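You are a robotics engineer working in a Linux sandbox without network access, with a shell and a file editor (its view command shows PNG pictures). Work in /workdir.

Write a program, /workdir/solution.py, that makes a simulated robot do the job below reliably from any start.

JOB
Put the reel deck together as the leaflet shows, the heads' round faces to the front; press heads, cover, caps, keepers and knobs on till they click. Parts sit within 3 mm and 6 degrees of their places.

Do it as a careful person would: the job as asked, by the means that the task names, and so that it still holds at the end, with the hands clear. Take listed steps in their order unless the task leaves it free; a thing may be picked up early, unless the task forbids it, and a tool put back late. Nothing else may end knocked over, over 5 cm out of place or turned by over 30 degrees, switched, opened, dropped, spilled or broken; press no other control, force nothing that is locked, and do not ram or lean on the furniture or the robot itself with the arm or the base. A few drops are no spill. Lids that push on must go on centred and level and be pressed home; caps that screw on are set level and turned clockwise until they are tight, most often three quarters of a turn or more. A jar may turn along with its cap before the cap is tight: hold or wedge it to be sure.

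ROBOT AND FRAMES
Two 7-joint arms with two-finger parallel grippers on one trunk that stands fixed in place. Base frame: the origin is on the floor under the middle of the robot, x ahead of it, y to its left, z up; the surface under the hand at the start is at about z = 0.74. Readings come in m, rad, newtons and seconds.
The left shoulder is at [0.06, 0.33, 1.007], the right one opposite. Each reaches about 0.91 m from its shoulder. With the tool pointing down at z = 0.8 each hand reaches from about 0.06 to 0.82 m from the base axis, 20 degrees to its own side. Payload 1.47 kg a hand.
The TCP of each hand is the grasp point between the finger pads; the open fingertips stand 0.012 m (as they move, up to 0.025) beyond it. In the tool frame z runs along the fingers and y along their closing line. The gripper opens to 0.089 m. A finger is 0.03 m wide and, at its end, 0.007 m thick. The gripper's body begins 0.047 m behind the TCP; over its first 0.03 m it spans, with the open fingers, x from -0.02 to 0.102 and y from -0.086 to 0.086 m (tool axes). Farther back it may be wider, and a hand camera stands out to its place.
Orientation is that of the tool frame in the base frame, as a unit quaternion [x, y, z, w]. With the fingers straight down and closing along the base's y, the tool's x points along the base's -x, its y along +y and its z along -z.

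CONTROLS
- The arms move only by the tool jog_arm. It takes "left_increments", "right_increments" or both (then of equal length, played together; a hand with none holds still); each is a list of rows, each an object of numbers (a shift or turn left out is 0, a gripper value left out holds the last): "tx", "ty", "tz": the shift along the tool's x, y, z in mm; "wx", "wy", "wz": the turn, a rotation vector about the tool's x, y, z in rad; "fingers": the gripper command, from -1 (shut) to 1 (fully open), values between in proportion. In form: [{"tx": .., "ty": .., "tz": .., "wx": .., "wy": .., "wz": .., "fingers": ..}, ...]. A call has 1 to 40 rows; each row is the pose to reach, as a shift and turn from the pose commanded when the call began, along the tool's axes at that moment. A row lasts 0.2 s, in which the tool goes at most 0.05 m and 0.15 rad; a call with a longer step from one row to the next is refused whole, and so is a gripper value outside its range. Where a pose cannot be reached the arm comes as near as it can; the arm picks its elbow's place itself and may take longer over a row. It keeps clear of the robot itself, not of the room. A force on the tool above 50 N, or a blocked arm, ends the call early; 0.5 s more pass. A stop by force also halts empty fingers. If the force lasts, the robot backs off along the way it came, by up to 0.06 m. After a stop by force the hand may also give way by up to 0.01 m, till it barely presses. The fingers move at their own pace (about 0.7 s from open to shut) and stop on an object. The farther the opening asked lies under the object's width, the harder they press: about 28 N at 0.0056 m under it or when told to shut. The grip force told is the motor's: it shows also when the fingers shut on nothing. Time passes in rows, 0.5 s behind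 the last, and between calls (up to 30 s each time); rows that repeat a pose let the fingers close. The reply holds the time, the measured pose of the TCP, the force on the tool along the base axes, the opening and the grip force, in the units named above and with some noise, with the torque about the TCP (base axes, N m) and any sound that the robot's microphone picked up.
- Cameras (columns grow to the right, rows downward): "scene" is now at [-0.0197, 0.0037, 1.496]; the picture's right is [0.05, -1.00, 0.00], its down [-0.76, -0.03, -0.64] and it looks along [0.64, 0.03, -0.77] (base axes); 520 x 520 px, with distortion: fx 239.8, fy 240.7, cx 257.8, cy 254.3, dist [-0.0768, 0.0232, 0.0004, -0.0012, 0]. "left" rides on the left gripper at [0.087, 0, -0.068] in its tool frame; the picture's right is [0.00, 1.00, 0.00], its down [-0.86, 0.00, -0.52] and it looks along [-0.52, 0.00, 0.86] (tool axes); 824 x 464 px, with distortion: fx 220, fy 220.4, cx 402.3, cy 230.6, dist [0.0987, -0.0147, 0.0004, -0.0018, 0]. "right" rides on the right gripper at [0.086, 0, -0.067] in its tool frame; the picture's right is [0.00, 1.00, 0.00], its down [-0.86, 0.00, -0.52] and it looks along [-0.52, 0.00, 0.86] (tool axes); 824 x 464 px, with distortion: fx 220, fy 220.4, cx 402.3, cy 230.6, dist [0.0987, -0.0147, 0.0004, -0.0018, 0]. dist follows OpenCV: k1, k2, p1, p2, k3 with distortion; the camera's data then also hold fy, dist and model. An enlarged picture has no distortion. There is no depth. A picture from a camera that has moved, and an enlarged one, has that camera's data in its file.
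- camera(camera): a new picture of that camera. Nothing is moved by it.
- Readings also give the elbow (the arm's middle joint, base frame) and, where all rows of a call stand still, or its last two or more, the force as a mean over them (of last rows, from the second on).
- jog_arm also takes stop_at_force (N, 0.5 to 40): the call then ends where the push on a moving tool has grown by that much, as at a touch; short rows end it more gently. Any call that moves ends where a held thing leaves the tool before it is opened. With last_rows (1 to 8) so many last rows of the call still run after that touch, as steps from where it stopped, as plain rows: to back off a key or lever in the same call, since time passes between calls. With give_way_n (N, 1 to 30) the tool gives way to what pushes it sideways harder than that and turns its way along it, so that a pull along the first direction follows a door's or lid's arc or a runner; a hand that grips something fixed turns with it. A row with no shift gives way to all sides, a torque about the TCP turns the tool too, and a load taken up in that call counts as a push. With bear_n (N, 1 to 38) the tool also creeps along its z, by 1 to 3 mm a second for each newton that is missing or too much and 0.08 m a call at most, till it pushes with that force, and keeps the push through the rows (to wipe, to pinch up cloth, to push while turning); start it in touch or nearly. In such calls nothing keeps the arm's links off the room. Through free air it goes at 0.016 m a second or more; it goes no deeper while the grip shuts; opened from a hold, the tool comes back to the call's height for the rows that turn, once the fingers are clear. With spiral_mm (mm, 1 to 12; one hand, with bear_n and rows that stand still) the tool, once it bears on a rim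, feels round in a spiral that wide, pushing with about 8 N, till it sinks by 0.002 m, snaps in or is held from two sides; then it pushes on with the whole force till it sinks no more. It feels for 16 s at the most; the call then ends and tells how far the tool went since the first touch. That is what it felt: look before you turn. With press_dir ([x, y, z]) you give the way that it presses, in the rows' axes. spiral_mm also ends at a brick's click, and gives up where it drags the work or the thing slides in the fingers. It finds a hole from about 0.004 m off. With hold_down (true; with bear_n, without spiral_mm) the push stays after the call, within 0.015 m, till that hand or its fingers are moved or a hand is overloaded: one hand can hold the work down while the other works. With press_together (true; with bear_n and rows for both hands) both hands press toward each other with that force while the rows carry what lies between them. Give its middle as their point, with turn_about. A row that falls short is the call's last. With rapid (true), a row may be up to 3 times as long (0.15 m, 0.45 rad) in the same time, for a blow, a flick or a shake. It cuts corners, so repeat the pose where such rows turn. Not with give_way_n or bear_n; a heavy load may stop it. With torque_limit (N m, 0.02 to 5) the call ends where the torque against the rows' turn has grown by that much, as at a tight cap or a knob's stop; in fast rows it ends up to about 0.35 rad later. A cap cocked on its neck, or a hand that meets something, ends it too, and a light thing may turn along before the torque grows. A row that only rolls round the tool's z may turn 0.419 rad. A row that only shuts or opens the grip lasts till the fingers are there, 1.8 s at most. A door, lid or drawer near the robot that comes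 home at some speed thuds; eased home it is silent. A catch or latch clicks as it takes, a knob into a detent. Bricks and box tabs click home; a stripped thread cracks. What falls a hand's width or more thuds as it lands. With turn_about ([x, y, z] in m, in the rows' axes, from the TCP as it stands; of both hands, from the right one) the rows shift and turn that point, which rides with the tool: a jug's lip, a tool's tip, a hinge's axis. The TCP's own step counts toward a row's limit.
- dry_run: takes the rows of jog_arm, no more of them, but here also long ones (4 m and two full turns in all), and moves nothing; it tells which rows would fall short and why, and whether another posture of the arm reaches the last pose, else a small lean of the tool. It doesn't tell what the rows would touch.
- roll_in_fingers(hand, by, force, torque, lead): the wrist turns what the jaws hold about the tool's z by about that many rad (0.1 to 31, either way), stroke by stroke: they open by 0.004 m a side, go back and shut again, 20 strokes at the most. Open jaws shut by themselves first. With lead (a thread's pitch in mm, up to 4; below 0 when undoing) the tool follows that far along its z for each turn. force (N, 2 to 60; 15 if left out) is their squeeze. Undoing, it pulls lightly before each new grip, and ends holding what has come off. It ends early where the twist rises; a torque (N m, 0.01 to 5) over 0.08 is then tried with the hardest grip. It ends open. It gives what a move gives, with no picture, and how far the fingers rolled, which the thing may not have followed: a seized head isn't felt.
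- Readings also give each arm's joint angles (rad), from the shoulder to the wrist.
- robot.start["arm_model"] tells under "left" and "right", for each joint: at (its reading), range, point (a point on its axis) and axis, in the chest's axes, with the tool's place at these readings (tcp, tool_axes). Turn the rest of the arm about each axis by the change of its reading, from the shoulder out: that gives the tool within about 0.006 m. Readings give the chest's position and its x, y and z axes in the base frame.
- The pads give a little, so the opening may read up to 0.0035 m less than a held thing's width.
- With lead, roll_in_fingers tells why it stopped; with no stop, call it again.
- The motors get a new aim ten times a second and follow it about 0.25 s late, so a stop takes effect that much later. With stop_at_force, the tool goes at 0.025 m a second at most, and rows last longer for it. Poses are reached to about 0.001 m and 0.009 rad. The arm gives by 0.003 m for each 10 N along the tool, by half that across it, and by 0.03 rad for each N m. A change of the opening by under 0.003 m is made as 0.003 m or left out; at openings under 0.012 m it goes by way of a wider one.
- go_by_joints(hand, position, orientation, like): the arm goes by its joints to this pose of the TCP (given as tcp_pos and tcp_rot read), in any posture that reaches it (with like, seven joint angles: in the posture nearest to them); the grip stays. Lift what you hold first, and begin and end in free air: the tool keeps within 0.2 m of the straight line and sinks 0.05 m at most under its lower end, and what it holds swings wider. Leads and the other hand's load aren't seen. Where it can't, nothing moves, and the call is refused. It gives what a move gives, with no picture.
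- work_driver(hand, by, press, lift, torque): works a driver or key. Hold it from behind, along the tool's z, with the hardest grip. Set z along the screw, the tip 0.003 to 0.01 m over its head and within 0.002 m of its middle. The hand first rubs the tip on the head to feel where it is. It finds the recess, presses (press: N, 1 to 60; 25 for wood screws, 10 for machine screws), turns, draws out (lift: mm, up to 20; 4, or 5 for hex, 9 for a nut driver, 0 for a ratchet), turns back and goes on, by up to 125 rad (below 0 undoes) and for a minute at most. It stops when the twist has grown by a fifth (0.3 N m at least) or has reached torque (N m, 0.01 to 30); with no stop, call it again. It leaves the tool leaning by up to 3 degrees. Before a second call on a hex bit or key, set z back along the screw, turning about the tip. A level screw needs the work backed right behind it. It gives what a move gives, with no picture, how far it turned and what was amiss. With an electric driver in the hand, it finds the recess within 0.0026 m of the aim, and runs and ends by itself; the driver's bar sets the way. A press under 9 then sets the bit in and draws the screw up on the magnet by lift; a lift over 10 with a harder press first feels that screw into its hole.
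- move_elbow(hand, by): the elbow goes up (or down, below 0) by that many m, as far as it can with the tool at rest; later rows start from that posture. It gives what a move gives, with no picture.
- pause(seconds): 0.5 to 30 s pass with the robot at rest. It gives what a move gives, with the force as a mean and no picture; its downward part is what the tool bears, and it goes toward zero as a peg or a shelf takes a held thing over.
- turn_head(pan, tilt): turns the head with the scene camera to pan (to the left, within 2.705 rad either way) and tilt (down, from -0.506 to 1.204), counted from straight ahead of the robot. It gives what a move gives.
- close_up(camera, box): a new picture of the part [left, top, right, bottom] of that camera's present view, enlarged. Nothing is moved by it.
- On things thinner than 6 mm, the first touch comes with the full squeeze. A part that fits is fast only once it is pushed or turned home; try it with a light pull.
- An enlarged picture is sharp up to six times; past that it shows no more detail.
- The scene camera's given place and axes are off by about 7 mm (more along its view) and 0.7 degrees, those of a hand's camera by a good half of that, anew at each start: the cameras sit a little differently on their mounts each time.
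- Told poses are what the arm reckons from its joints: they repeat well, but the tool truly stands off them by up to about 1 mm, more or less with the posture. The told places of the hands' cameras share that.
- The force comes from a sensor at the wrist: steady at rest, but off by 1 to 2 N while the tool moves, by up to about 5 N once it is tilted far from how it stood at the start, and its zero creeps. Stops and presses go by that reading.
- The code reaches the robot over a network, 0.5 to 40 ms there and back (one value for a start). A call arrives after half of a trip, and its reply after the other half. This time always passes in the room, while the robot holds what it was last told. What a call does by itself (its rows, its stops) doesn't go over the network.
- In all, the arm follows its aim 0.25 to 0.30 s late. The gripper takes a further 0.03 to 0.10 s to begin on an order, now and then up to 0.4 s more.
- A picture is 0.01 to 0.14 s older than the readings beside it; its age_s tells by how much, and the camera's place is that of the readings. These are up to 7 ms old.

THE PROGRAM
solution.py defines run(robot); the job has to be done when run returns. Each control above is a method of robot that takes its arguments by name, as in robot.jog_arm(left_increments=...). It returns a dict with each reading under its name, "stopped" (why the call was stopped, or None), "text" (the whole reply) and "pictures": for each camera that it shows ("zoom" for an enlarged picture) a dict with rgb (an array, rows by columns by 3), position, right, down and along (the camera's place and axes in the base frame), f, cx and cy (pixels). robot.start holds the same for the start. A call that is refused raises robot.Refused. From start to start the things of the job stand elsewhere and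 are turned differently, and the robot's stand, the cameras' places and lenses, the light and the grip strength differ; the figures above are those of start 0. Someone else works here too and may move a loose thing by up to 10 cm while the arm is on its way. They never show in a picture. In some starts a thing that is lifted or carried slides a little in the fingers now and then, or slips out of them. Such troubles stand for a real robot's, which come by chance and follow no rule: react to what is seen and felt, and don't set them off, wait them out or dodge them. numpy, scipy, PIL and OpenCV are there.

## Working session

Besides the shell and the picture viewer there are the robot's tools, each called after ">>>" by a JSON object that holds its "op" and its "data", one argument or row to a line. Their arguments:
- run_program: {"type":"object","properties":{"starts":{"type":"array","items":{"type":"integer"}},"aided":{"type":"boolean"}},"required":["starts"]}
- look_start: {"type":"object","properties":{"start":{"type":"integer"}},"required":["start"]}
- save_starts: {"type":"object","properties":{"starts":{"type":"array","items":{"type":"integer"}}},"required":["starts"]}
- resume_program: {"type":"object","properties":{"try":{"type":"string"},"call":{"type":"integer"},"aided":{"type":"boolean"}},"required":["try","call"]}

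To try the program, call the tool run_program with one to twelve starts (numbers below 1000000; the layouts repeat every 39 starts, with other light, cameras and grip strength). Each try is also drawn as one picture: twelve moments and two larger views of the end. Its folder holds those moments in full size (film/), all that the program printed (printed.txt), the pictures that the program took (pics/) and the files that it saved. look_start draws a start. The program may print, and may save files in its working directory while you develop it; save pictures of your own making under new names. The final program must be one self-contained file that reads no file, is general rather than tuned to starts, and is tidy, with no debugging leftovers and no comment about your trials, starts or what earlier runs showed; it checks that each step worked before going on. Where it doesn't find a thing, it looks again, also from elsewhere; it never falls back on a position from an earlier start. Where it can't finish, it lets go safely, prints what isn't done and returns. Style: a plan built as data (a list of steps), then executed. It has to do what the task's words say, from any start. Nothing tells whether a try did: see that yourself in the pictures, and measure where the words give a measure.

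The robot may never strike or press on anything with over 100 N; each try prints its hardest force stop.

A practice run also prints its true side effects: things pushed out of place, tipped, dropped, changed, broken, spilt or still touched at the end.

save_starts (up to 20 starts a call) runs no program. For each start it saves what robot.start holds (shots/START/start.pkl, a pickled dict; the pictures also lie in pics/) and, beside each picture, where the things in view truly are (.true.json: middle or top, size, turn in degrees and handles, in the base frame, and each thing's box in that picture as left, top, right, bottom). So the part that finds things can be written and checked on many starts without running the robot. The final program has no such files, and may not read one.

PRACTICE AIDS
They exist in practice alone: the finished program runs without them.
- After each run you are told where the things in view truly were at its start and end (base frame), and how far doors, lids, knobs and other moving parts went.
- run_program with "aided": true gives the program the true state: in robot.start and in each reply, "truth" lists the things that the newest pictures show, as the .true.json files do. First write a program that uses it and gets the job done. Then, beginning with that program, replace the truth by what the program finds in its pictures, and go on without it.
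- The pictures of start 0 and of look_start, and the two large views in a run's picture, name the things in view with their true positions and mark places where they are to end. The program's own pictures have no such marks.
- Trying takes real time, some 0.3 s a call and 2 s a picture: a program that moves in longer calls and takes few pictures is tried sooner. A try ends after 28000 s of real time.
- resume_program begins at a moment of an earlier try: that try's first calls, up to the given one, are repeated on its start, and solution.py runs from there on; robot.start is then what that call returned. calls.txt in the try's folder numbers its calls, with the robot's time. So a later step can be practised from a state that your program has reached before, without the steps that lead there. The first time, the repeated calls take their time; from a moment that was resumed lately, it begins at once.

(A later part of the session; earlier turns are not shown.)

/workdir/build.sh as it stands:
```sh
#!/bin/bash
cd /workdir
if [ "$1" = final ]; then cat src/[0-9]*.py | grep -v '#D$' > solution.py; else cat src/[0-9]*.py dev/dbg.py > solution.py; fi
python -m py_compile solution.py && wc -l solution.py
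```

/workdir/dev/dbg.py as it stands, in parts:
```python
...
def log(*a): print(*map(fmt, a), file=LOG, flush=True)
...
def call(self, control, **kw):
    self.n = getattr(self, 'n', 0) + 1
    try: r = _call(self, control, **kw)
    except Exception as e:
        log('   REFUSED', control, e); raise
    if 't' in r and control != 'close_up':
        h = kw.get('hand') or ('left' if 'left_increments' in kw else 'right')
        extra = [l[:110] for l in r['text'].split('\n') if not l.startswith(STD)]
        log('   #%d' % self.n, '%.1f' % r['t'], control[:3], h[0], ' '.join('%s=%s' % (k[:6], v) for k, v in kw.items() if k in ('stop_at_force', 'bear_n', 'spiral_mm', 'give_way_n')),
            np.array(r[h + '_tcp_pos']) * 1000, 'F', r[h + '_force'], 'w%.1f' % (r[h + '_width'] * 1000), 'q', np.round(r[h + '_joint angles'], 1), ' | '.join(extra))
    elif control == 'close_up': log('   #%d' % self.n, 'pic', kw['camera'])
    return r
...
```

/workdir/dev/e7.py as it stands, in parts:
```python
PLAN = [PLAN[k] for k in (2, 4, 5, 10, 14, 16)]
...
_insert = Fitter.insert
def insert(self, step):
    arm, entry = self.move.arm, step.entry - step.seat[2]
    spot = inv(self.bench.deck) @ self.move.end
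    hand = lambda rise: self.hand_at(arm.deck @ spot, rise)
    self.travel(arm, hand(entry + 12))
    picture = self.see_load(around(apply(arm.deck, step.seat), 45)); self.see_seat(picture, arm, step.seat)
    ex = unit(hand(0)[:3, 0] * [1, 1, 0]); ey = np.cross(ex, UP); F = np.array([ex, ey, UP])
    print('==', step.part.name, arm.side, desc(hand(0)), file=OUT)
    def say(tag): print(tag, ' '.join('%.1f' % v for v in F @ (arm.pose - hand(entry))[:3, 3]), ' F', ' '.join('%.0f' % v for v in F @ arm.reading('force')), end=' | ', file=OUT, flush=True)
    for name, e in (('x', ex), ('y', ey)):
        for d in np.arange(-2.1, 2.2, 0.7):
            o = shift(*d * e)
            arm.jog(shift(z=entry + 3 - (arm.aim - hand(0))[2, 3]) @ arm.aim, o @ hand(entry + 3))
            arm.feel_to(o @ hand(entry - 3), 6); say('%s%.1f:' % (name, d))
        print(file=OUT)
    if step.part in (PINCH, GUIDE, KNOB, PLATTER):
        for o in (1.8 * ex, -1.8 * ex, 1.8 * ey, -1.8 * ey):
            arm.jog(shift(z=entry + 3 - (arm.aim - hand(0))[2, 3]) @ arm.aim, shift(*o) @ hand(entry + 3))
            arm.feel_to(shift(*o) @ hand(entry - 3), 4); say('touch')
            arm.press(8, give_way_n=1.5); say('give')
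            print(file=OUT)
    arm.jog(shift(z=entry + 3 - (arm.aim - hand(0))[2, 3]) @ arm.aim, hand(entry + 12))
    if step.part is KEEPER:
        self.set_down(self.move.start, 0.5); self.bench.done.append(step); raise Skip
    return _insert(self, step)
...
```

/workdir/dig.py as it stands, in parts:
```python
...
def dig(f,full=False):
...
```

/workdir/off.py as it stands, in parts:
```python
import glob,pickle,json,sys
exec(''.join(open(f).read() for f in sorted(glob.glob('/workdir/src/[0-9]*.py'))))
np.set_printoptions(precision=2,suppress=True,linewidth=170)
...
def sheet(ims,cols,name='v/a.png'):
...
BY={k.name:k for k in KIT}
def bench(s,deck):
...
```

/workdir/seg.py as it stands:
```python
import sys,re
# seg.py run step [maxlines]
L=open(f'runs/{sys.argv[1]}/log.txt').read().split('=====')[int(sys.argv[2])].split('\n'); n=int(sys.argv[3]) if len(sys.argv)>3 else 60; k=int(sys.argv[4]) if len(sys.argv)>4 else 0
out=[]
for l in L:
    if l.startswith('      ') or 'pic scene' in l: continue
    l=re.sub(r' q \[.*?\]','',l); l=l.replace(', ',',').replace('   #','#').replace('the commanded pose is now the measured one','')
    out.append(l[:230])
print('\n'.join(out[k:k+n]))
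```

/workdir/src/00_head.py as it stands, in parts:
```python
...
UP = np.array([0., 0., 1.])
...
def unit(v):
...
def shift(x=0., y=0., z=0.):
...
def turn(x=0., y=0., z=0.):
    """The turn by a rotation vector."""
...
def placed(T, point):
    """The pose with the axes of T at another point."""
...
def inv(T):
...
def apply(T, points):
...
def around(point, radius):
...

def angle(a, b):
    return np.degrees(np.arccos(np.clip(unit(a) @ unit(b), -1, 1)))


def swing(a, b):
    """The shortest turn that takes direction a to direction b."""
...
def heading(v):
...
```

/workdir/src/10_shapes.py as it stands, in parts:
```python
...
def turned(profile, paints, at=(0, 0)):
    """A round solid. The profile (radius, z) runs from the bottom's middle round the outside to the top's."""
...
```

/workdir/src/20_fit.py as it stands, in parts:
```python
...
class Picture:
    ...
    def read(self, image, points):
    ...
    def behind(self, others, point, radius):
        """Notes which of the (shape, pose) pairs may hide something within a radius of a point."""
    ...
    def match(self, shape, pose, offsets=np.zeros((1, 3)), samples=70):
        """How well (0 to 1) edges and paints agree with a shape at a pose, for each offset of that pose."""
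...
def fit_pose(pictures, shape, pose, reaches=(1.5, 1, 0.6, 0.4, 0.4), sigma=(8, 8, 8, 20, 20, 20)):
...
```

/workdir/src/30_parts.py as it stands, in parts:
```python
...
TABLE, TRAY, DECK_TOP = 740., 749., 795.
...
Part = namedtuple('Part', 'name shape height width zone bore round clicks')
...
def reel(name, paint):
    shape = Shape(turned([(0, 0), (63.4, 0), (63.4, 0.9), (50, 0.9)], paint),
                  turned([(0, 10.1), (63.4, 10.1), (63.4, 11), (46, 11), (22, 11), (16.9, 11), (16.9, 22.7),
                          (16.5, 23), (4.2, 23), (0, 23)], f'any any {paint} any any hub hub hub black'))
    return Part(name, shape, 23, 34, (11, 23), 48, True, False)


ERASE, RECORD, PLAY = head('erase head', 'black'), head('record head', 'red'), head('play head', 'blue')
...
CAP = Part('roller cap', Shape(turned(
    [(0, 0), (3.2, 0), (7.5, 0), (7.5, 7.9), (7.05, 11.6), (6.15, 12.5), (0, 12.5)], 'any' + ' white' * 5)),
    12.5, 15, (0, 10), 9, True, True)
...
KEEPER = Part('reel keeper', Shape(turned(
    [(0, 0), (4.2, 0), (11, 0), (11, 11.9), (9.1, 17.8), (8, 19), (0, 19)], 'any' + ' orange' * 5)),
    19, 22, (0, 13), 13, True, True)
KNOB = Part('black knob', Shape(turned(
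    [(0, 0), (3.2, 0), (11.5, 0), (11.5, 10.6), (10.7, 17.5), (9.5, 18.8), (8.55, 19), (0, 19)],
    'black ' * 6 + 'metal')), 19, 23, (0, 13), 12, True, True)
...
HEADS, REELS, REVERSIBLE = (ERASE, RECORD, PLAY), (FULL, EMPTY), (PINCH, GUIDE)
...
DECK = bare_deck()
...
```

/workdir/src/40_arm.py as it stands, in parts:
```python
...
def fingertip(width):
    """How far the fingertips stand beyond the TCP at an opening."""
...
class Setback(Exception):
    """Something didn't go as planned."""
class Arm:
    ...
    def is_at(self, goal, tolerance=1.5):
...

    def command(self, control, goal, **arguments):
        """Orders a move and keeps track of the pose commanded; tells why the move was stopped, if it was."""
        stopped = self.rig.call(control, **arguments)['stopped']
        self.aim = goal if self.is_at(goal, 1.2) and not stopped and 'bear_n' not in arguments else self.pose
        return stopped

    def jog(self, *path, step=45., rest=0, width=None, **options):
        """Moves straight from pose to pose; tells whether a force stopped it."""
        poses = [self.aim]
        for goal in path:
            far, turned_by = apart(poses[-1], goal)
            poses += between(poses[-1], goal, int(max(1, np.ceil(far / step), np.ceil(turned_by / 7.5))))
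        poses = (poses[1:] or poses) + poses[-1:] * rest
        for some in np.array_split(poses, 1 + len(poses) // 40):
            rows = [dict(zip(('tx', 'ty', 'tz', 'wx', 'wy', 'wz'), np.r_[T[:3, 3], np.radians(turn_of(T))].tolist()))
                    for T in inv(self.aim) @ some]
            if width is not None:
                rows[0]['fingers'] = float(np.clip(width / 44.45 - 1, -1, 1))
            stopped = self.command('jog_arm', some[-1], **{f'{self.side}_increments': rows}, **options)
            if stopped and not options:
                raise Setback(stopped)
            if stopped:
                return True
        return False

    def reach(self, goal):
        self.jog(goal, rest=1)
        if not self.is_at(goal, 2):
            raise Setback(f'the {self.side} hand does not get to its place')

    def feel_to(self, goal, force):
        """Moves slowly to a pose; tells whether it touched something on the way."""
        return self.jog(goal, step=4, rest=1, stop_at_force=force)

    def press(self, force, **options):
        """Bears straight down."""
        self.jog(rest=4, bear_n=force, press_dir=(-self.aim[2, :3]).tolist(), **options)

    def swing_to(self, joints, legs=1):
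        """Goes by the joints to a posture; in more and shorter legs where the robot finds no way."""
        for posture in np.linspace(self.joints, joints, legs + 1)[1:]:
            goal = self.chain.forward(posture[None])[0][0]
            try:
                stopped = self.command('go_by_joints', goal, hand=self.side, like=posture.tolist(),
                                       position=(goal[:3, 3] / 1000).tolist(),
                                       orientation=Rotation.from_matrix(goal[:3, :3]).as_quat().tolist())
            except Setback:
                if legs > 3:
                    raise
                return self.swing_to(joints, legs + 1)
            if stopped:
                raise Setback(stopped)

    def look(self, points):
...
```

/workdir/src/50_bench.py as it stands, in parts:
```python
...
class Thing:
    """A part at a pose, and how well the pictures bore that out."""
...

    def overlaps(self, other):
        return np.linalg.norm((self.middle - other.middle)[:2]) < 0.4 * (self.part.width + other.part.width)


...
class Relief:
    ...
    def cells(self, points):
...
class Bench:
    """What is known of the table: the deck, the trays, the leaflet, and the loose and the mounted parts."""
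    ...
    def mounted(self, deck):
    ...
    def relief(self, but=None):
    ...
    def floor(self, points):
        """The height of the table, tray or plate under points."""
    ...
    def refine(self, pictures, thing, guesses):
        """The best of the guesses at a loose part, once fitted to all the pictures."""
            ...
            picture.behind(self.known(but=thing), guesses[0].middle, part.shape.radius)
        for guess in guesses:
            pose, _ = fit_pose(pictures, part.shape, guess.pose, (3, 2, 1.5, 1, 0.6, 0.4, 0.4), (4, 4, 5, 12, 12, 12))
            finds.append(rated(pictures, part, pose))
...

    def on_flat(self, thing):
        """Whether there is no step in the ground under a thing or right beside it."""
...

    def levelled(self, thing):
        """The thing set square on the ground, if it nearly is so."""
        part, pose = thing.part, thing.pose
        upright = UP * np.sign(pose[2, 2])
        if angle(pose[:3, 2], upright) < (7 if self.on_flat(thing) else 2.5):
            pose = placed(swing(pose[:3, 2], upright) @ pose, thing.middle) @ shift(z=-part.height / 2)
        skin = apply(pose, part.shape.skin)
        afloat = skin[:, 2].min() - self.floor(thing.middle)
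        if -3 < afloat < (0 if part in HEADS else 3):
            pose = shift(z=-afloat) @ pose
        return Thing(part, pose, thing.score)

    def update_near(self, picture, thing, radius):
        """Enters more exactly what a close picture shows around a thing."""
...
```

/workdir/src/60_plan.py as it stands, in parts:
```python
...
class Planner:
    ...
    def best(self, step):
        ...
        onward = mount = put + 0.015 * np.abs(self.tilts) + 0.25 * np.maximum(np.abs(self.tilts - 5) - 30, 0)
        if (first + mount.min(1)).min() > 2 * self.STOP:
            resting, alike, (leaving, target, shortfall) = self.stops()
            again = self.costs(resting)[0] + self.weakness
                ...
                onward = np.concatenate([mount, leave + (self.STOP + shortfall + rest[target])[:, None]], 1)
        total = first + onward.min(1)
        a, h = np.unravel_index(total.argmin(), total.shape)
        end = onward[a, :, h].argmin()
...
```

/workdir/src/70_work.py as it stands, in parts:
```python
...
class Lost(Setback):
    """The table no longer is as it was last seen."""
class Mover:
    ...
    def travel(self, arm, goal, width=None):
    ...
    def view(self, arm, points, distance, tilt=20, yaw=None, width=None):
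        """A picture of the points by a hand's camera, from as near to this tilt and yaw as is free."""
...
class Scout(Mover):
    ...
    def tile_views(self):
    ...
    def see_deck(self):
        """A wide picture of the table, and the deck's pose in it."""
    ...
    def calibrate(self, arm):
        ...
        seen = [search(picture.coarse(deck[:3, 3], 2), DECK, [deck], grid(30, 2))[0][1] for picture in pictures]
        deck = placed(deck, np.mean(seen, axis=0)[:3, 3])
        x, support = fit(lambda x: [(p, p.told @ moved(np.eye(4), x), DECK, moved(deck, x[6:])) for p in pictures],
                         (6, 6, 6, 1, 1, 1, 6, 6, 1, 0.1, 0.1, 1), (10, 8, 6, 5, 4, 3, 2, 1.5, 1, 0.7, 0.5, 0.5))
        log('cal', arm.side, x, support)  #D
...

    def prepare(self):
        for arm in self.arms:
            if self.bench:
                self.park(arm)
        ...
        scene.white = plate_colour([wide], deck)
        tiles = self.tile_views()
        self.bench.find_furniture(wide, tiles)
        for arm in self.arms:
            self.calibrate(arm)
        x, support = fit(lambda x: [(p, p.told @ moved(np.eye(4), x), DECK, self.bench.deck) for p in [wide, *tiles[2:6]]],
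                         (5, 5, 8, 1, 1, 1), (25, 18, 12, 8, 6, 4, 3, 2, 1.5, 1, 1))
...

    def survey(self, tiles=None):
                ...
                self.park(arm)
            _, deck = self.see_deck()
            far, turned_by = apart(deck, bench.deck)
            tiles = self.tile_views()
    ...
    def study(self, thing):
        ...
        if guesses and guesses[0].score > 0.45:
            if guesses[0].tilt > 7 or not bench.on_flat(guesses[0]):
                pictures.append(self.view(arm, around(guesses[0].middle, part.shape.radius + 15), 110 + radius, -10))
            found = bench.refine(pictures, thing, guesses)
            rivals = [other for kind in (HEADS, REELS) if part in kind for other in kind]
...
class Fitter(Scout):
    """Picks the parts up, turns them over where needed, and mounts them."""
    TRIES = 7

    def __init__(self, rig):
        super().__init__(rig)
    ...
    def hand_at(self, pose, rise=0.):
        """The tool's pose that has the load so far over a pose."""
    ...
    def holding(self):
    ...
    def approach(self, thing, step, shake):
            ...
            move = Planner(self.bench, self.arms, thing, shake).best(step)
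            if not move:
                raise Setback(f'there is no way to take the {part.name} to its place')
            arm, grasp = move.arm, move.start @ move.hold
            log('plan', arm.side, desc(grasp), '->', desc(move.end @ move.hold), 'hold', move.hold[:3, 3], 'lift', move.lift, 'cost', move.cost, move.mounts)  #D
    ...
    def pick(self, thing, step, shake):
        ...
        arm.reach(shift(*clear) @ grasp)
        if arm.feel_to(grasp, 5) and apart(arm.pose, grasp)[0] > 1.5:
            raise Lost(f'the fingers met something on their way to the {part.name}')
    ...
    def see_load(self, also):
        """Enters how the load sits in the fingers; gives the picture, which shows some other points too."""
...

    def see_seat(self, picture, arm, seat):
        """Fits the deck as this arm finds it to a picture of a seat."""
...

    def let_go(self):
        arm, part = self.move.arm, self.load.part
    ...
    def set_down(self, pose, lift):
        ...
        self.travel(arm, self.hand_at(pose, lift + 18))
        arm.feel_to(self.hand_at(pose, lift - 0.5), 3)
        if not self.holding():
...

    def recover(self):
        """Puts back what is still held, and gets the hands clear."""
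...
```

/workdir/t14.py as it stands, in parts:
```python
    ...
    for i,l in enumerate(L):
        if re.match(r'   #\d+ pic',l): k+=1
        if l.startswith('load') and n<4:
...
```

```bash
cd /workdir; cat > ed.py <<'E'
def sub(f,a,b):
    f=F[f]; s=open(f).read(); assert s.count(a)==1,(f,a,s.count(a)); open(f,'w').write(s.replace(a,b))
def cut(f,a,b,new):
    f=F[f]; s=open(f).read(); assert s.count(a)==1,(f,a,s.count(a)); i=s.index(a); j=s.index(b,i); open(f,'w').write(s[:i]+new+s[j:])
import glob
F={int(p.split('/')[-1][:2]):p for p in glob.glob('/workdir/src/[0-9]*.py')}
E
python - <<'E'
from ed import *
cut(40,"    def command(self","    def jog(self",'''    def command(self, control, goal, **arguments):
        """Orders a move and keeps track of the pose commanded; tells why the move was stopped, if it was."""
        stopped = self.rig.call(control, **arguments)['stopped']
        self.aim = goal if self.is_at(goal, 3) and not stopped and 'bear_n' not in arguments else self.pose
        return stopped

''')
cut(40,"    def reach(self","    def press(self",'''    def reach(self, goal):
        """Moves to a pose, and corrects till it is reached closely."""
        for _ in range(3):
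            self.jog(goal, rest=1)
            if self.is_at(goal, 0.9):
                return
            self.aim = self.pose
        if not self.is_at(goal, 2.5):
            raise Setback(f'the {self.side} hand does not get to its place')

    def feel_to(self, goal, force, step=1.5):
        """Moves slowly to a pose; tells whether it touched something on the way."""
        start, way = self.aim, unit((goal - self.aim)[:3, 3])
        touched = self.jog(goal, step=step, rest=1, stop_at_force=force)
        if touched:
            self.aim = shift(*way * (way @ (self.pose - start)[:3, 3])) @ start
        return touched

    def sink(self, depth):
        """Goes down by some depth or till it rests on something, and slips sideways off what is in the way."""
        level = self.aim[2, 3] - depth
        while self.aim[2, 3] > level + 0.5 and self.feel_to(shift(z=level - self.aim[2, 3]) @ self.aim, 4):
            height = self.pose[2, 3]
            self.press(9, give_way_n=2)
            if self.pose[2, 3] > height - 0.7:
                return

''')
sub(70,"(6, 6, 6, 1, 1, 1, 6, 6, 1, 0.1, 0.1, 1)","(6, 6, 6, 1, 1, 1, 6, 6, 0.02, 0.03, 0.03, 1)")
sub(70,"deck = placed(deck, np.mean(seen, axis=0)[:3, 3])","deck = shift(*np.mean(seen, axis=0)[:2, 3], DECK_TOP) @ turn(z=heading(deck[:, 0]))")
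sub(70,"if arm.feel_to(grasp, 5) and","if arm.feel_to(grasp, 5, step=3) and")
sub(70,"arm.feel_to(self.hand_at(pose, lift - 0.5), 3)","arm.feel_to(self.hand_at(pose, lift - 0.5), 3, step=2)")
cut(70,"            _, deck = self.see_deck()\n            far,","            for arm in self.arms:\n                if arm.deck is None",'''            tiles = self.tile_views()
            if any(arm.deck is None for arm in self.arms):
                with suppress(Setback):
                    bench.deck = self.see_deck()[1]
''')
cut(70,"    def see_seat(self","    def let_go(self",'''    def see_seat(self, picture, seat):
        """Fits the deck as the working arm finds it to a picture of a seat."""
        arm = self.move.arm
        picture.behind(self.bench.mounted(arm.deck), apply(arm.deck, seat), 150)
        deck, support = fit_pose([picture], DECK, arm.deck, (2.5, 1.5, 1, 0.6, 0.4, 0.4), (1, 1, 0.1, 0.05, 0.05, 0.2))
        log('seat', apply(deck, seat) - apply(arm.deck, seat), support)  #D
        if support > 0.15:
            arm.deck = deck

''')
cut(70,"    def insert(self","    def recover(self",'''    def thread(self, step):
        """Threads the load on to its pin or into its socket, trying round about where it doesn't go at once.

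        Gives the height of the load over its seat."""
        arm, part, entry = self.move.arm, step.part, step.entry - step.seat[2]
        spot, low = inv(self.bench.deck) @ self.move.end, self.move.lift if self.move.lift > 0.5 else -1

        def hand(rise, x=0., y=0.):
            return shift(x, y) @ self.hand_at(arm.deck @ spot, rise)

        self.travel(arm, hand(entry + 12))
        for offsets in self.PECKS:
            for _ in range(3):
                arm.jog(hand(entry + 12))
                self.see_seat(self.see_load(around(apply(arm.deck, step.seat), 45)), step.seat)
                if arm.is_at(hand(entry + 12), 5):
                    break
            rims = []
            for x, y in offsets:
                arm.reach(hand(entry + (3 if rims else 6), x, y))
                arm.sink(arm.aim[2, 3] - hand(low)[2, 3])
                risen = (arm.pose - hand(0))[2, 3]
                log('foot', arm.pose[:3, 3] - hand(0)[:3, 3])  #D
                if not self.holding():
                    raise Lost(f'the {part.name} has left the fingers')
                if risen < (entry + max(low, 4 if part in HEADS else 1)) / 2:
                    return risen
                rims.append(risen - entry)
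                arm.jog(shift(z=entry + 4 + max(rims[-1], 0) - risen) @ arm.aim)
            self.load.pose = inv(arm.pose) @ shift(z=-np.median(rims)) @ arm.pose @ self.load.pose
        arm.deck = None
        raise Lost(f'the {part.name} does not go on')

    def push(self, step, risen):
        """Presses on a part with the lowest spot of the fingertips; gives its height over its seat."""
        arm, part = self.move.arm, step.part
        width, slope = 0 if part.clicks else 12, arm.aim[2, 0]
        tip = apply(placed(arm.aim, 0), [-15 * np.sign(slope) * (abs(slope) > 0.08), 0, fingertip(width)])
        home = placed(arm.aim, apply(arm.deck, step.seat) + UP * part.height - tip)
        arm.jog(shift(z=8) @ arm.aim, width=width)
        arm.reach(shift(z=max(risen, 0) + 5) @ home)
        if arm.feel_to(shift(z=-4) @ home, 4):
            arm.press(35 if part.clicks else 10)
        risen = (arm.pose - home)[2, 3]
        arm.jog(shift(z=15) @ arm.aim)
        log('proud', risen, 0, 0, self.rig.clicks)  #D
        return risen

    def mount(self, step):
        """Puts the load on its seat, and makes sure by the click or by touch that it is home."""
        arm, part, clicks = self.move.arm, step.part, self.rig.clicks
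        risen = self.thread(step)
        if part.clicks and self.rig.clicks == clicks:
            arm.press(20, give_way_n=4)
        self.let_go()
        for pushes in range(4):
            if self.rig.clicks > clicks if part.clicks else abs(risen) < 1.8:
                break
            risen = self.push(step, risen)
        else:
            if abs(risen) > 1.8:
                raise Lost(f'the {part.name} does not go home')
        self.bench.done.append(step)

''')
sub(70,"    TRIES = 7\n","    TRIES = 7\n    PECKS = [ring(0, 1), ring(0, 1), ring(1.3, 6), ring(0, 1) + ring(2.5, 10)]\n")
sub(0,"def angle(a, b):",'''def ring(radius, count):
    return [(radius * np.cos(a), radius * np.sin(a)) for a in np.arange(count) * 2 * np.pi / count]


def angle(a, b):''')
sub(70,'''            if not move:
''','''            if not move:
                dump(self.bench, thing)  #D
''')
cut(50,"    def levelled(self","    def update_near(",'''    def levelled(self, thing):
        """The thing set square on the ground, if it nearly is so."""
        part, pose = thing.part, thing.pose
        axis = np.abs(pose[2, :3]).argmax() if part in HEADS else 2
        upright = UP * np.sign(pose[2, axis])
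        if angle(pose[:3, axis], upright) < (7 if self.on_flat(thing) else 2.5):
            pose = placed(swing(pose[:3, axis], upright) @ pose, thing.middle) @ shift(z=-part.height / 2)
        afloat = apply(pose, part.shape.skin)[:, 2].min() - self.floor(thing.middle)
        if -3 < afloat < (0 if part in HEADS and thing.tilt < 45 else 3):
            pose = shift(z=-afloat) @ pose
        return Thing(part, pose, thing.score)

''')
sub(60,'''        if (first + mount.min(1)).min() > 2 * self.STOP:
''','''        doubt = 0 if self.thing.tilt < 1 else self.STOP * (0.5 if part.shape.radius > 25 else 2)
        if (first + mount.min(1)).min() + doubt > 2 * self.STOP:
''')
sub(60,'''        total = first + onward.min(1)
''','''        onward[:, :len(seats)] += doubt
        total = first + onward.min(1)
''')
open('dev/dbg.py','a').write('''
def dump(bench, thing):
    dump.n = getattr(dump, 'n', 0) + 1
    pickle.dump((bench.deck, cv2.imencode('.png', np.uint8(bench.ground.z - 700))[1], cv2.imencode('.png', np.uint8(bench.rails.z - 700))[1], bench.middle, bench.leaflet, len(bench.done),
                 [(t.part.name, t.pose, t.score) for t in bench.loose], bench.loose.index(thing)), open('none%d.pkl' % dump.n, 'wb'))
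''')
E
sed -i 's/\[l\[:110\] for/[l[:130] for/' dev/dbg.py
python seg.py 013_start0 2 75 | grep -v '^#' | cut -c1-170; cat > t15.py <<'E'
exec(open('off.py').read())
C=pickle.load(open('cal10.pkl','rb'))
def show(B,f,name='v/a.png',R=70):
    z=B.relief(but=f).z; c=B.ground.cells(f.middle); n=int(R/1.5)
    a=z[c[0]-n:c[0]+n,c[1]-n:c[1]+n]; im=cv2.applyColorMap(np.uint8(np.clip((a-740)*6,0,255)),cv2.COLORMAP_JET); im=cv2.resize(im,None,fx=6,fy=6,interpolation=0)
    for p in apply(f.pose,f.part.shape.point): u=((p[:2]-B.ground.CORNER)/1.5+.5-c+n)*6; cv2.circle(im,(int(u[1]),int(u[0])),1,(255,255,255),-1)
    return im[::-1,::-1,::-1]
def load(f):
    deck,g,r,mid,leaf,nd,L,i=pickle.load(open(f,'rb')); B=Bench(deck); B.ground.z=cv2.imdecode(g,0)+np.float32(700); B.rails.z=cv2.imdecode(r,0)+np.float32(700); B.middle,B.leaflet,B.done=mid,leaf,PLAN[:nd]
    B.loose=[Thing(BY[n],T,s) for n,T,s in L]; return B,B.loose[i]
if __name__=='__main__':
    B=bench(20,C[20]['left'][1]); f=[t for t in B.loose if t.part is ERASE][0]; print(f.pose); sheet([show(B,f)],1)
E
python t15.py
```

```text
 record head (-57,0,0.7) cpu 82
guesses 0.84/86 0.83/87 0.82/88 0.81/86 0.81/86 0.81/88
study 0.73 87.79 [549.92,-238.05,759.62] [-2.8,4.58,2.05] [0.61,0.73,0.61] 
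plan right (565,-239,782 y2 t-27) -> (412,26,770 y-59 t59) hold [-0.0,-21.64,30.49] lift 0.00 cost 5.40 False
hover 0.34 87.53 [0.01,0.47,0.38] [3.05,-0.26,0.15]
guesses 0.82/86 0.82/87 0.82/89 0.81/86 0.81/89 0.81/88
study 0.65 88.57 [549.64,-236.78,757.76] [-0.28,1.27,-2.07] [0.55,0.65,0.55] 
plan right (565,-240,782 y6 t-28) -> (412,26,770 y-59 t59) hold [-0.0,-21.64,30.49] lift 0.00 cost 6.12 False
hover 0.34 90.37 [-0.27,-0.21,-1.67] [-1.89,1.77,-0.31]
guesses 0.83/87 0.83/89 0.83/88 0.82/87 0.81/87 0.79/90
study 0.65 89.18 [549.62,-236.65,757.18] [-0.03,0.12,-3.31] [0.56,0.65,0.56] 
SETBACK there is no way to take the record head to its place
survey [590.39,15.96,795.51,-0.07,0.04,0.1] 
guesses 0.84/88 0.84/87 0.82/89 0.82/89 0.82/87 0.80/87
study 0.65 88.59 [549.81,-236.59,757.52] [-2.59,3.42,-0.22] [0.57,0.65,0.56] 
plan right (563,-240,782 y7 t-28) -> (398,7,767 y0 t59) hold [-0.0,-24.94,27.78] lift 0.00 cost 9.71 False
hover 0.36 88.40 [0.05,0.32,-1.05] [2.58,-0.14,0.19]
guesses 0.82/88 0.82/89 0.82/87 0.82/85 0.82/87 0.81/91
study 0.65 88.50 [549.8,-236.59,757.35] [-0.01,-0.0,-0.16] [0.57,0.65,0.56] 
SETBACK there is no way to take the record head to its place
survey [590.39,15.96,795.51,-0.07,0.04,0.1] 
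guesses 0.84/87 0.82/87 0.82/87 0.81/89 0.81/89 0.77/86
[[  -0.74   -0.06    0.67  586.72]
 [   0.67    0.      0.74 -382.33]
 [  -0.04    1.      0.04  759.  ]
 [   0.      0.      0.      1.  ]]
```

View /workdir/v/a.png

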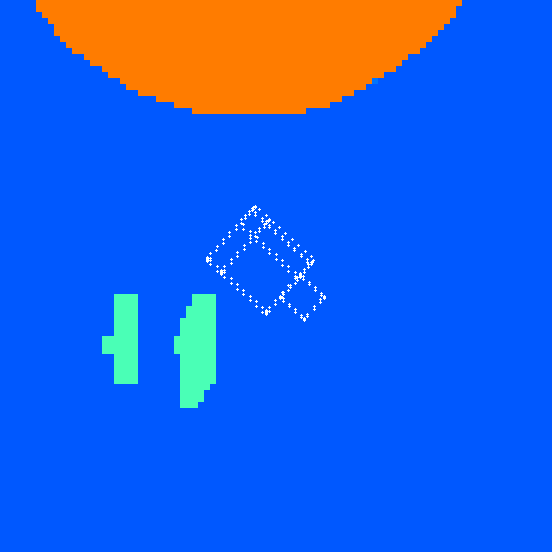

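```bash
cd /workdir; cat > pp.py <<'E'
# pp.py run step keys [scale] : pictures preceding log lines with these keys
import sys,re,glob,cv2,numpy as np
run,step,keys=sys.argv[1],[int(x) for x in sys.argv[2].split(',')],tuple(sys.argv[3].split(',')); sc=float(sys.argv[4]) if len(sys.argv)>4 else .45
pick=[int(x) for x in sys.argv[5].split(',')] if len(sys.argv)>5 else None
L=open(f'runs/{run}/log.txt').read().split('\n'); fs=sorted(glob.glob(f'runs/{run}/pics/*_zoom.png'),key=lambda f:int(f.split('/')[-1].split('_')[0]))
k=-1;st=0;ims=[];n=-1
for l in L:
    if re.match(r'   #\d+ pic',l): k+=1
    if l.startswith('====='): st+=1
    if st in step and l.startswith(keys):
        n+=1
        if pick and n not in pick: continue
        im=cv2.resize(np.clip(cv2.imread(fs[k])[::-1,::-1]*1.25,0,255).astype(np.uint8),None,fx=sc,fy=sc,interpolation=cv2.INTER_AREA); cv2.putText(im,'%d '%n+l[:30],(3,14),0,.45,(0,255,0),1); ims.append(im); print(n,fs[k].split('/')[-1],end='; ')
cols=max(1,int(1500//ims[0].shape[1])); ims=ims[:cols*4]
h=max(i.shape[0] for i in ims); w=max(i.shape[1] for i in ims); M=np.zeros((h*((len(ims)+cols-1)//cols),w*min(cols,len(ims)),3),np.uint8)
for k,i in enumerate(ims): M[k//cols*h:k//cols*h+i.shape[0],k%cols*w:k%cols*w+i.shape[1]]=i
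cv2.imwrite('v/a.png',M)
E
python seg.py 013_start0 2 400 | grep -v '^#' | tail -22 | cut -c1-170; python pp.py 013_start0 2 guesses,study,hover,load,proud .45 0,1,2,35,36,37,38,39,40,41,42,43
```

```text
plan right (568,-234,783 y-9 t-36) -> (573,-249,782 y0 t50) hold [25.16,-0.0,33.89] lift 0.00 cost 12.30 False
hover 0.55 90.14 [-0.47,-0.32,-0.53] [-1.7,2.86,-0.11]
at grasp [-0.03,-0.13,0.55]
   REFUSED go_by_joints go_by_joints was refused: it found no way there; nothing moved
set down [0.14,0.2,0.04]
guesses 0.80/0 0.80/1 0.66/2 0.62/0 0.62/0 0.60/0
study 0.80 1.00 [598.87,-249.91,763.34] [0.26,-1.05,0.33] [0.0,0.8,0.0] 
plan right (598,-253,789 y90 t30) -> (533,19,835 y-89 t30) hold [0.0,3.32,39.74] lift 0.00 cost 3.88 True
hover 0.67 0.99 [0.8,-0.38,-1.03] [-0.0,0.0,0.14]
at grasp [0.01,0.11,-0.44]
   REFUSED go_by_joints go_by_joints was refused: it found no way there; nothing moved
load 0.42[-0.2,1.2,-0.1]0 0.26[0.2,0.3,-0.5]0 0.34[0.2,0.1,1.3]5 0.27[-1.9,0.3,-4.1]-22 0.25[-1.2,0.2,4.8]11  
seat [-0.2,-0.39,0.12] 0.72
foot [0.1,0.6,5.43]
foot [0.1,0.6,5.43]
seat [0.06,-0.39,0.03] 0.72
proud 2.38 0.75 0.52 2 
seat [-0.16,0.06,0.07] 0.73
proud 2.69 0.76 0.50 2 
seat [0.24,0.27,0.09] 0.74
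proud 0.72 0.75 0.49 2 

0 114_zoom.png; 1 117_zoom.png; 2 123_zoom.png; 
```

View /workdir/v/a.png

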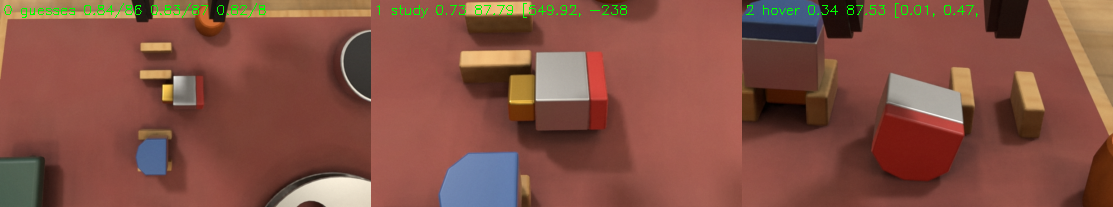

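```bash
cd /workdir; python - <<'E'
from ed import *
cut(30,"                  turned([(0, 10.1)","    return Part(name, shape, 23",'''                  turned([(0, 10.1), (63.4, 10.1), (63.4, 11), (46, 11), (22, 11)], f'any any {paint} any'),
                  turned([(22, 11), (16.9, 11), (16.9, 22.7), (16.5, 23), (4.2, 23), (0, 23)], 'any hub hub hub black'))
''')
sub(50,'''    def overlaps(self, other):''','''    def lookalikes(self):
        """The thing itself, and turned in the ways that are easily taken for it."""
        part = self.part
        turns = [turn(z=a) for a in (90, 180, 270)] if part in HEADS else [turn(x=180)] if part in (CAP, KEEPER, KNOB) else []
        return [self] + [Thing(part, self.pose @ shift(z=part.height / 2) @ T @ shift(z=-part.height / 2)) for T in turns]

    def overlaps(self, other):''')
sub(50,"        for guess in guesses:\n            pose, _ = fit_pose(pictures","        for guess in guesses[0].lookalikes() + guesses[1:]:\n            pose, _ = fit_pose(pictures")
sub(70,'''            if guesses[0].tilt > 7 or not bench.on_flat(guesses[0]):
                pictures.append(self.view(arm, around(guesses[0].middle, part.shape.radius + 15), 110 + radius, -10))
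''','''            first = guesses[0]
            if first.tilt > 7 or not bench.on_flat(first):
                end_on = heading(first.pose[:, 2]) if part in HEADS and first.tilt > 45 else None
                pictures.append(self.view(arm, around(first.middle, part.shape.radius + 15), 110 + radius, -10, end_on))
''')
E
./build.sh
```

```text
1664 solution.py
```

>>> {"op": "run_program", "data": {
  "starts": [0,2,4,9,13,20,22,23],
  "aided": true
}}

```text
start 0: the program ran to its end; ended at 587 s after 257 calls; force stops 0; side effects: none; picture: runs/015_start0/film.png
truly, at the start (base frame, m): reel deck middle [0.591, 0.015, 0.792], turned -90.0 degrees; reel platter middle [0.656, 0.218, 0.755], turned -180.0 degrees; full reel middle [0.645, 0.369, 0.76], turned -92.0 degrees; guide roller middle [0.487, 0.416, 0.756], turned -67.0 degrees; reel platter middle [0.686, -0.222, 0.755], turned -90.0 degrees; empty reel middle [0.652, -0.357, 0.76], turned -90.0 degrees; guide roller middle [0.639, 0.458, 0.752], turned 14.0 degrees; pinch roller middle [0.478, 0.231, 0.756], turned -172.0 degrees; reel keeper middle [0.591, 0.27, 0.758], turned -86.0 degrees; black knob middle [0.514, 0.295, 0.758], turned 144.0 degrees; reel keeper middle [0.57, -0.187, 0.758], turned 86.0 degrees; black knob middle [0.436, 0.452, 0.758], turned -9.0 degrees; roller cap middle [0.499, 0.332, 0.755], turned -12.0 degrees; roller cap middle [0.526, 0.383, 0.755], turned -85.0 degrees; roller cap middle [0.524, 0.449, 0.755], turned -3.0 degrees; erase head middle [0.534, -0.384, 0.758], turned -173.0 degrees
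truly, at the end (base frame, m): reel deck middle [0.591, 0.015, 0.792], turned -90.0 degrees; reel platter middle [0.656, 0.218, 0.755], turned -180.0 degrees; full reel middle [0.645, 0.369, 0.76], turned -92.0 degrees; guide roller middle [0.487, 0.416, 0.756], turned -67.0 degrees; reel platter middle [0.686, -0.222, 0.755], turned -90.0 degrees; empty reel middle [0.652, -0.357, 0.76], turned -90.0 degrees; guide roller middle [0.639, 0.458, 0.752], turned 14.0 degrees; pinch roller middle [0.478, 0.231, 0.756], turned -172.0 degrees; reel keeper middle [0.591, 0.27, 0.758], turned -86.0 degrees; black knob middle [0.514, 0.295, 0.758], turned 144.0 degrees; reel keeper middle [0.57, -0.187, 0.758], turned 86.0 degrees; black knob middle [0.436, 0.452, 0.758], turned -9.0 degrees; roller cap middle [0.499, 0.332, 0.755], turned -12.0 degrees; roller cap middle [0.526, 0.383, 0.755], turned -85.0 degrees; roller cap middle [0.524, 0.449, 0.755], turned -3.0 degrees; erase head middle [0.419, 0.006, 0.754], turned 29.0 degrees
Stopped: the erase head is not properly between the fingers. Not mounted: erase head, record head, play head, head cover, pinch roller, guide roller, guide roller, roller cap, roller cap, roller cap, reel platter, reel platter, full reel, empty reel, reel keeper, reel keeper, black knob, black knob.

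start 2: the simulator could not run this start; take another

start 4: the program ran to its end; ended at 538 s after 267 calls; force stops 0; side effects: none; picture: runs/015_start4/film.png
truly, at the start (base frame, m): reel deck middle [0.616, 0.107, 0.792], turned -96.0 degrees; reel platter middle [0.836, 0.374, 0.746], turned -145.0 degrees; full reel middle [0.7, 0.465, 0.76], turned -90.0 degrees; guide roller middle [0.571, 0.503, 0.756], turned -64.0 degrees; reel platter middle [0.735, -0.129, 0.755], turned -88.0 degrees; empty reel middle [0.705, -0.265, 0.76], turned -88.0 degrees; guide roller middle [0.541, 0.385, 0.756], turned -34.0 degrees; pinch roller middle [0.487, 0.302, 0.756], turned 166.0 degrees; reel keeper middle [0.618, 0.329, 0.758], turned 57.0 degrees; black knob middle [0.587, 0.381, 0.758], turned 52.0 degrees; reel keeper middle [0.475, -0.135, 0.758], turned -156.0 degrees; black knob middle [0.489, 0.481, 0.758], turned 92.0 degrees; roller cap middle [0.499, 0.436, 0.755], turned -69.0 degrees; roller cap middle [0.598, 0.434, 0.755], turned -2.0 degrees; roller cap middle [0.529, 0.577, 0.746], turned 125.0 degrees; erase head middle [0.586, -0.288, 0.758], turned -79.0 degrees
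truly, at the end (base frame, m): reel deck middle [0.616, 0.107, 0.792], turned -96.0 degrees; reel platter middle [0.836, 0.374, 0.746], turned -145.0 degrees; full reel middle [0.7, 0.465, 0.76], turned -90.0 degrees; guide roller middle [0.571, 0.503, 0.756], turned -64.0 degrees; reel platter middle [0.735, -0.129, 0.755], turned -88.0 degrees; empty reel middle [0.705, -0.265, 0.76], turned -88.0 degrees; guide roller middle [0.541, 0.385, 0.756], turned -34.0 degrees; pinch roller middle [0.487, 0.302, 0.756], turned 166.0 degrees; reel keeper middle [0.618, 0.329, 0.758], turned 57.0 degrees; black knob middle [0.587, 0.381, 0.758], turned 52.0 degrees; reel keeper middle [0.475, -0.135, 0.758], turned -156.0 degrees; black knob middle [0.489, 0.481, 0.758], turned 92.0 degrees; roller cap middle [0.499, 0.436, 0.755], turned -69.0 degrees; roller cap middle [0.598, 0.434, 0.755], turned -2.0 degrees; roller cap middle [0.529, 0.577, 0.746], turned 125.0 degrees; erase head middle [0.454, 0.089, 0.754], turned -61.0 degrees
Stopped: the right hand does not get to its place. Not mounted: erase head, record head, play head, head cover, pinch roller, guide roller, guide roller, roller cap, roller cap, roller cap, reel platter, reel platter, full reel, empty reel, reel keeper, reel keeper, black knob, black knob.

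start 9: the program ran to its end; ended at 2890 s after 1940 calls; force stops 0; side effects: td knob1 on the floor; picture: runs/015_start9/film.png
truly, at the start (base frame, m): reel deck middle [0.598, 0.005, 0.792], turned -91.0 degrees; reel platter middle [0.672, 0.221, 0.755], turned -93.0 degrees; full reel middle [0.643, 0.357, 0.76], turned -93.0 degrees; guide roller middle [0.493, 0.36, 0.756], turned 45.0 degrees; reel platter middle [0.658, -0.233, 0.755], turned 170.0 degrees; empty reel middle [0.65, -0.365, 0.76], turned -90.0 degrees; guide roller middle [0.598, 0.261, 0.756], turned 118.0 degrees; pinch roller middle [0.446, 0.32, 0.756], turned 99.0 degrees; reel keeper middle [0.592, 0.22, 0.758], turned -93.0 degrees; black knob middle [0.55, 0.32, 0.758], turned -100.0 degrees; reel keeper middle [0.46, -0.399, 0.758], turned -174.0 degrees; black knob middle [0.483, 0.465, 0.751], turned 179.0 degrees; roller cap middle [0.533, 0.226, 0.755], turned 113.0 degrees; roller cap middle [0.528, 0.265, 0.755], turned 59.0 degrees; roller cap middle [0.566, 0.454, 0.746], turned 110.0 degrees; erase head middle [0.528, -0.373, 0.758], turned 33.0 degrees
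truly, at the end (base frame, m): reel deck middle [0.598, 0.005, 0.792], turned -91.0 degrees; reel platter middle [0.641, 0.079, 0.803], turned 117.0 degrees; full reel middle [0.641, 0.079, 0.82], turned 104.0 degrees; guide roller middle [0.551, -0.118, 0.814], turned 163.0 degrees; reel platter middle [0.639, -0.071, 0.803], turned 177.0 degrees; empty reel middle [0.639, -0.071, 0.82], turned -51.0 degrees; guide roller middle [0.556, 0.13, 0.814], turned 13.0 degrees; pinch roller middle [0.513, -0.081, 0.814], turned 3.0 degrees; reel keeper middle [0.641, 0.079, 0.843], turned 134.0 degrees; black knob middle [0.51, 0.131, 0.807], turned -92.0 degrees; reel keeper middle [0.639, -0.071, 0.843], turned -109.0 degrees; black knob middle [0.31, 0.673, 0.011], turned -43.0 degrees; roller cap middle [0.513, -0.082, 0.828], turned -176.0 degrees; roller cap middle [0.555, 0.13, 0.828], turned 40.0 degrees; roller cap middle [0.551, -0.118, 0.828], turned 143.0 degrees; erase head middle [0.541, 0.042, 0.81], turned -92.0 degrees
Stopped: the black knob does not go on. Not mounted: black knob.

start 13: the program ran to its end; ended at 3257 s after 2126 calls; force stops 0; side effects: none; picture: runs/015_start13/film.png
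truly, at the start (base frame, m): reel deck middle [0.66, -0.101, 0.792], turned -90.0 degrees; reel platter middle [0.851, 0.218, 0.746], turned 86.0 degrees; full reel middle [0.7, 0.265, 0.76], turned -90.0 degrees; guide roller middle [0.609, 0.098, 0.756], turned -167.0 degrees; reel platter middle [0.698, -0.313, 0.755], turned -171.0 degrees; empty reel middle [0.715, -0.442, 0.76], turned 97.0 degrees; guide roller middle [0.603, 0.144, 0.756], turned -30.0 degrees; pinch roller middle [0.5, 0.198, 0.756], turned -19.0 degrees; reel keeper middle [0.537, 0.286, 0.758], turned 89.0 degrees; black knob middle [0.64, 0.357, 0.754], turned 105.0 degrees; reel keeper middle [0.428, -0.385, 0.75], turned -31.0 degrees; black knob middle [0.583, 0.324, 0.758], turned 145.0 degrees; roller cap middle [0.569, 0.092, 0.755], turned -104.0 degrees; roller cap middle [0.501, 0.341, 0.755], turned -88.0 degrees; roller cap middle [0.497, 0.087, 0.755], turned -105.0 degrees; erase head middle [0.601, -0.47, 0.758], turned -49.0 degrees
truly, at the end (base frame, m): reel deck middle [0.66, -0.101, 0.792], turned -90.0 degrees; reel platter middle [0.702, -0.025, 0.803], turned 72.0 degrees; full reel middle [0.702, -0.025, 0.82], turned -111.0 degrees; guide roller middle [0.615, -0.224, 0.814], turned 110.0 degrees; reel platter middle [0.702, -0.175, 0.803], turned -120.0 degrees; empty reel middle [0.702, -0.175, 0.82], turned 151.0 degrees; guide roller middle [0.615, 0.024, 0.814], turned -81.0 degrees; pinch roller middle [0.577, -0.188, 0.814], turned 22.0 degrees; reel keeper middle [0.702, -0.026, 0.843], turned -75.0 degrees; black knob middle [0.48, -0.107, 0.749], turned -37.0 degrees; reel keeper middle [0.702, -0.176, 0.843], turned -61.0 degrees; black knob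 middle [0.57, 0.024, 0.807], turned 66.0 degrees; roller cap middle [0.577, -0.188, 0.828], turned -137.0 degrees; roller cap middle [0.615, -0.224, 0.828], turned 104.0 degrees; roller cap middle [0.615, 0.024, 0.828], turned 69.0 degrees; erase head middle [0.602, -0.064, 0.81], turned -91.0 degrees
Stopped: the black knob does not go on. Not mounted: black knob.

start 20: the program did not end by itself; ended at 48 s after 42 calls; force stops 0; side effects: none; picture: runs/015_start20/film.png
truly, at the start (base frame, m): reel deck middle [0.655, -0.004, 0.792], turned -87.0 degrees; reel platter middle [0.749, 0.224, 0.755], turned 15.0 degrees; full reel middle [0.691, 0.365, 0.76], turned -90.0 degrees; guide roller middle [0.6, 0.376, 0.756], turned 14.0 degrees; reel platter middle [0.735, -0.23, 0.755], turned -90.0 degrees; empty reel middle [0.7, -0.365, 0.76], turned -90.0 degrees; guide roller middle [0.596, 0.311, 0.756], turned -41.0 degrees; pinch roller middle [0.492, 0.197, 0.756], turned -8.0 degrees; reel keeper middle [0.644, 0.261, 0.758], turned 130.0 degrees; black knob middle [0.502, 0.341, 0.758], turned -31.0 degrees; reel keeper middle [0.64, -0.458, 0.753], turned -96.0 degrees; black knob middle [0.557, 0.39, 0.758], turned 73.0 degrees; roller cap middle [0.525, 0.277, 0.755], turned -107.0 degrees; roller cap middle [0.569, 0.445, 0.755], turned -123.0 degrees; roller cap middle [0.668, 0.48, 0.746], turned -100.0 degrees; erase head middle [0.595, -0.37, 0.758], turned 141.0 degrees
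truly, at the end (base frame, m): reel deck middle [0.655, -0.004, 0.792], turned -87.0 degrees; reel platter middle [0.749, 0.224, 0.755], turned 15.0 degrees; full reel middle [0.691, 0.365, 0.76], turned -90.0 degrees; guide roller middle [0.6, 0.376, 0.756], turned 14.0 degrees; reel platter middle [0.735, -0.23, 0.755], turned -90.0 degrees; empty reel middle [0.7, -0.365, 0.76], turned -90.0 degrees; guide roller middle [0.596, 0.311, 0.756], turned -41.0 degrees; pinch roller middle [0.492, 0.197, 0.756], turned -8.0 degrees; reel keeper middle [0.644, 0.261, 0.758], turned 130.0 degrees; black knob middle [0.502, 0.341, 0.758], turned -31.0 degrees; reel keeper middle [0.64, -0.458, 0.753], turned -96.0 degrees; black knob middle [0.557, 0.39, 0.758], turned 73.0 degrees; roller cap middle [0.525, 0.277, 0.755], turned -107.0 degrees; roller cap middle [0.569, 0.445, 0.755], turned -123.0 degrees; roller cap middle [0.668, 0.48, 0.746], turned -100.0 degrees; erase head middle [0.595, -0.37, 0.758], turned 141.0 degrees

start 22: the simulator could not run this start; take another

start 23: the program ran to its end; ended at 628 s after 219 calls; force stops 0; side effects: none; picture: runs/015_start23/film.png
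truly, at the start (base frame, m): reel deck middle [0.652, -0.098, 0.792], turned 101.0 degrees; reel platter middle [0.818, 0.21, 0.746], turned -111.0 degrees; full reel middle [0.7, 0.265, 0.76], turned -90.0 degrees; guide roller middle [0.644, 0.137, 0.756], turned -18.0 degrees; reel platter middle [0.735, -0.33, 0.755], turned -90.0 degrees; empty reel middle [0.7, -0.465, 0.76], turned -90.0 degrees; guide roller middle [0.57, 0.141, 0.756], turned 85.0 degrees; pinch roller middle [0.53, 0.127, 0.756], turned -4.0 degrees; reel keeper middle [0.543, 0.321, 0.758], turned -106.0 degrees; black knob middle [0.599, 0.318, 0.758], turned 36.0 degrees; reel keeper middle [0.513, -0.325, 0.758], turned -85.0 degrees; black knob middle [0.495, 0.336, 0.758], turned 31.0 degrees; roller cap middle [0.545, 0.264, 0.755], turned 121.0 degrees; roller cap middle [0.644, 0.098, 0.755], turned -40.0 degrees; roller cap middle [0.659, 0.178, 0.755], turned 176.0 degrees; erase head middle [0.58, -0.47, 0.758], turned 55.0 degrees
truly, at the end (base frame, m): reel deck middle [0.652, -0.098, 0.792], turned 101.0 degrees; reel platter middle [0.818, 0.21, 0.746], turned -111.0 degrees; full reel middle [0.7, 0.265, 0.76], turned -90.0 degrees; guide roller middle [0.644, 0.137, 0.756], turned -18.0 degrees; reel platter middle [0.735, -0.33, 0.755], turned -90.0 degrees; empty reel middle [0.7, -0.465, 0.76], turned -90.0 degrees; guide roller middle [0.57, 0.141, 0.756], turned 85.0 degrees; pinch roller middle [0.53, 0.127, 0.756], turned -4.0 degrees; reel keeper middle [0.543, 0.321, 0.758], turned -106.0 degrees; black knob middle [0.599, 0.318, 0.758], turned 36.0 degrees; reel keeper middle [0.513, -0.325, 0.758], turned -85.0 degrees; black knob middle [0.495,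 0.336, 0.758], turned 31.0 degrees; roller cap middle [0.545, 0.264, 0.755], turned 121.0 degrees; roller cap middle [0.644, 0.098, 0.755], turned -40.0 degrees; roller cap middle [0.659, 0.178, 0.755], turned 176.0 degrees; erase head middle [0.487, -0.213, 0.754], turned -179.0 degrees
Stopped: the erase head is not where it was seen. Not mounted: erase head, record head, play head, head cover, pinch roller, guide roller, guide roller, roller cap, roller cap, roller cap, reel platter, reel platter, full reel, empty reel, reel keeper, reel keeper, black knob, black knob.
```

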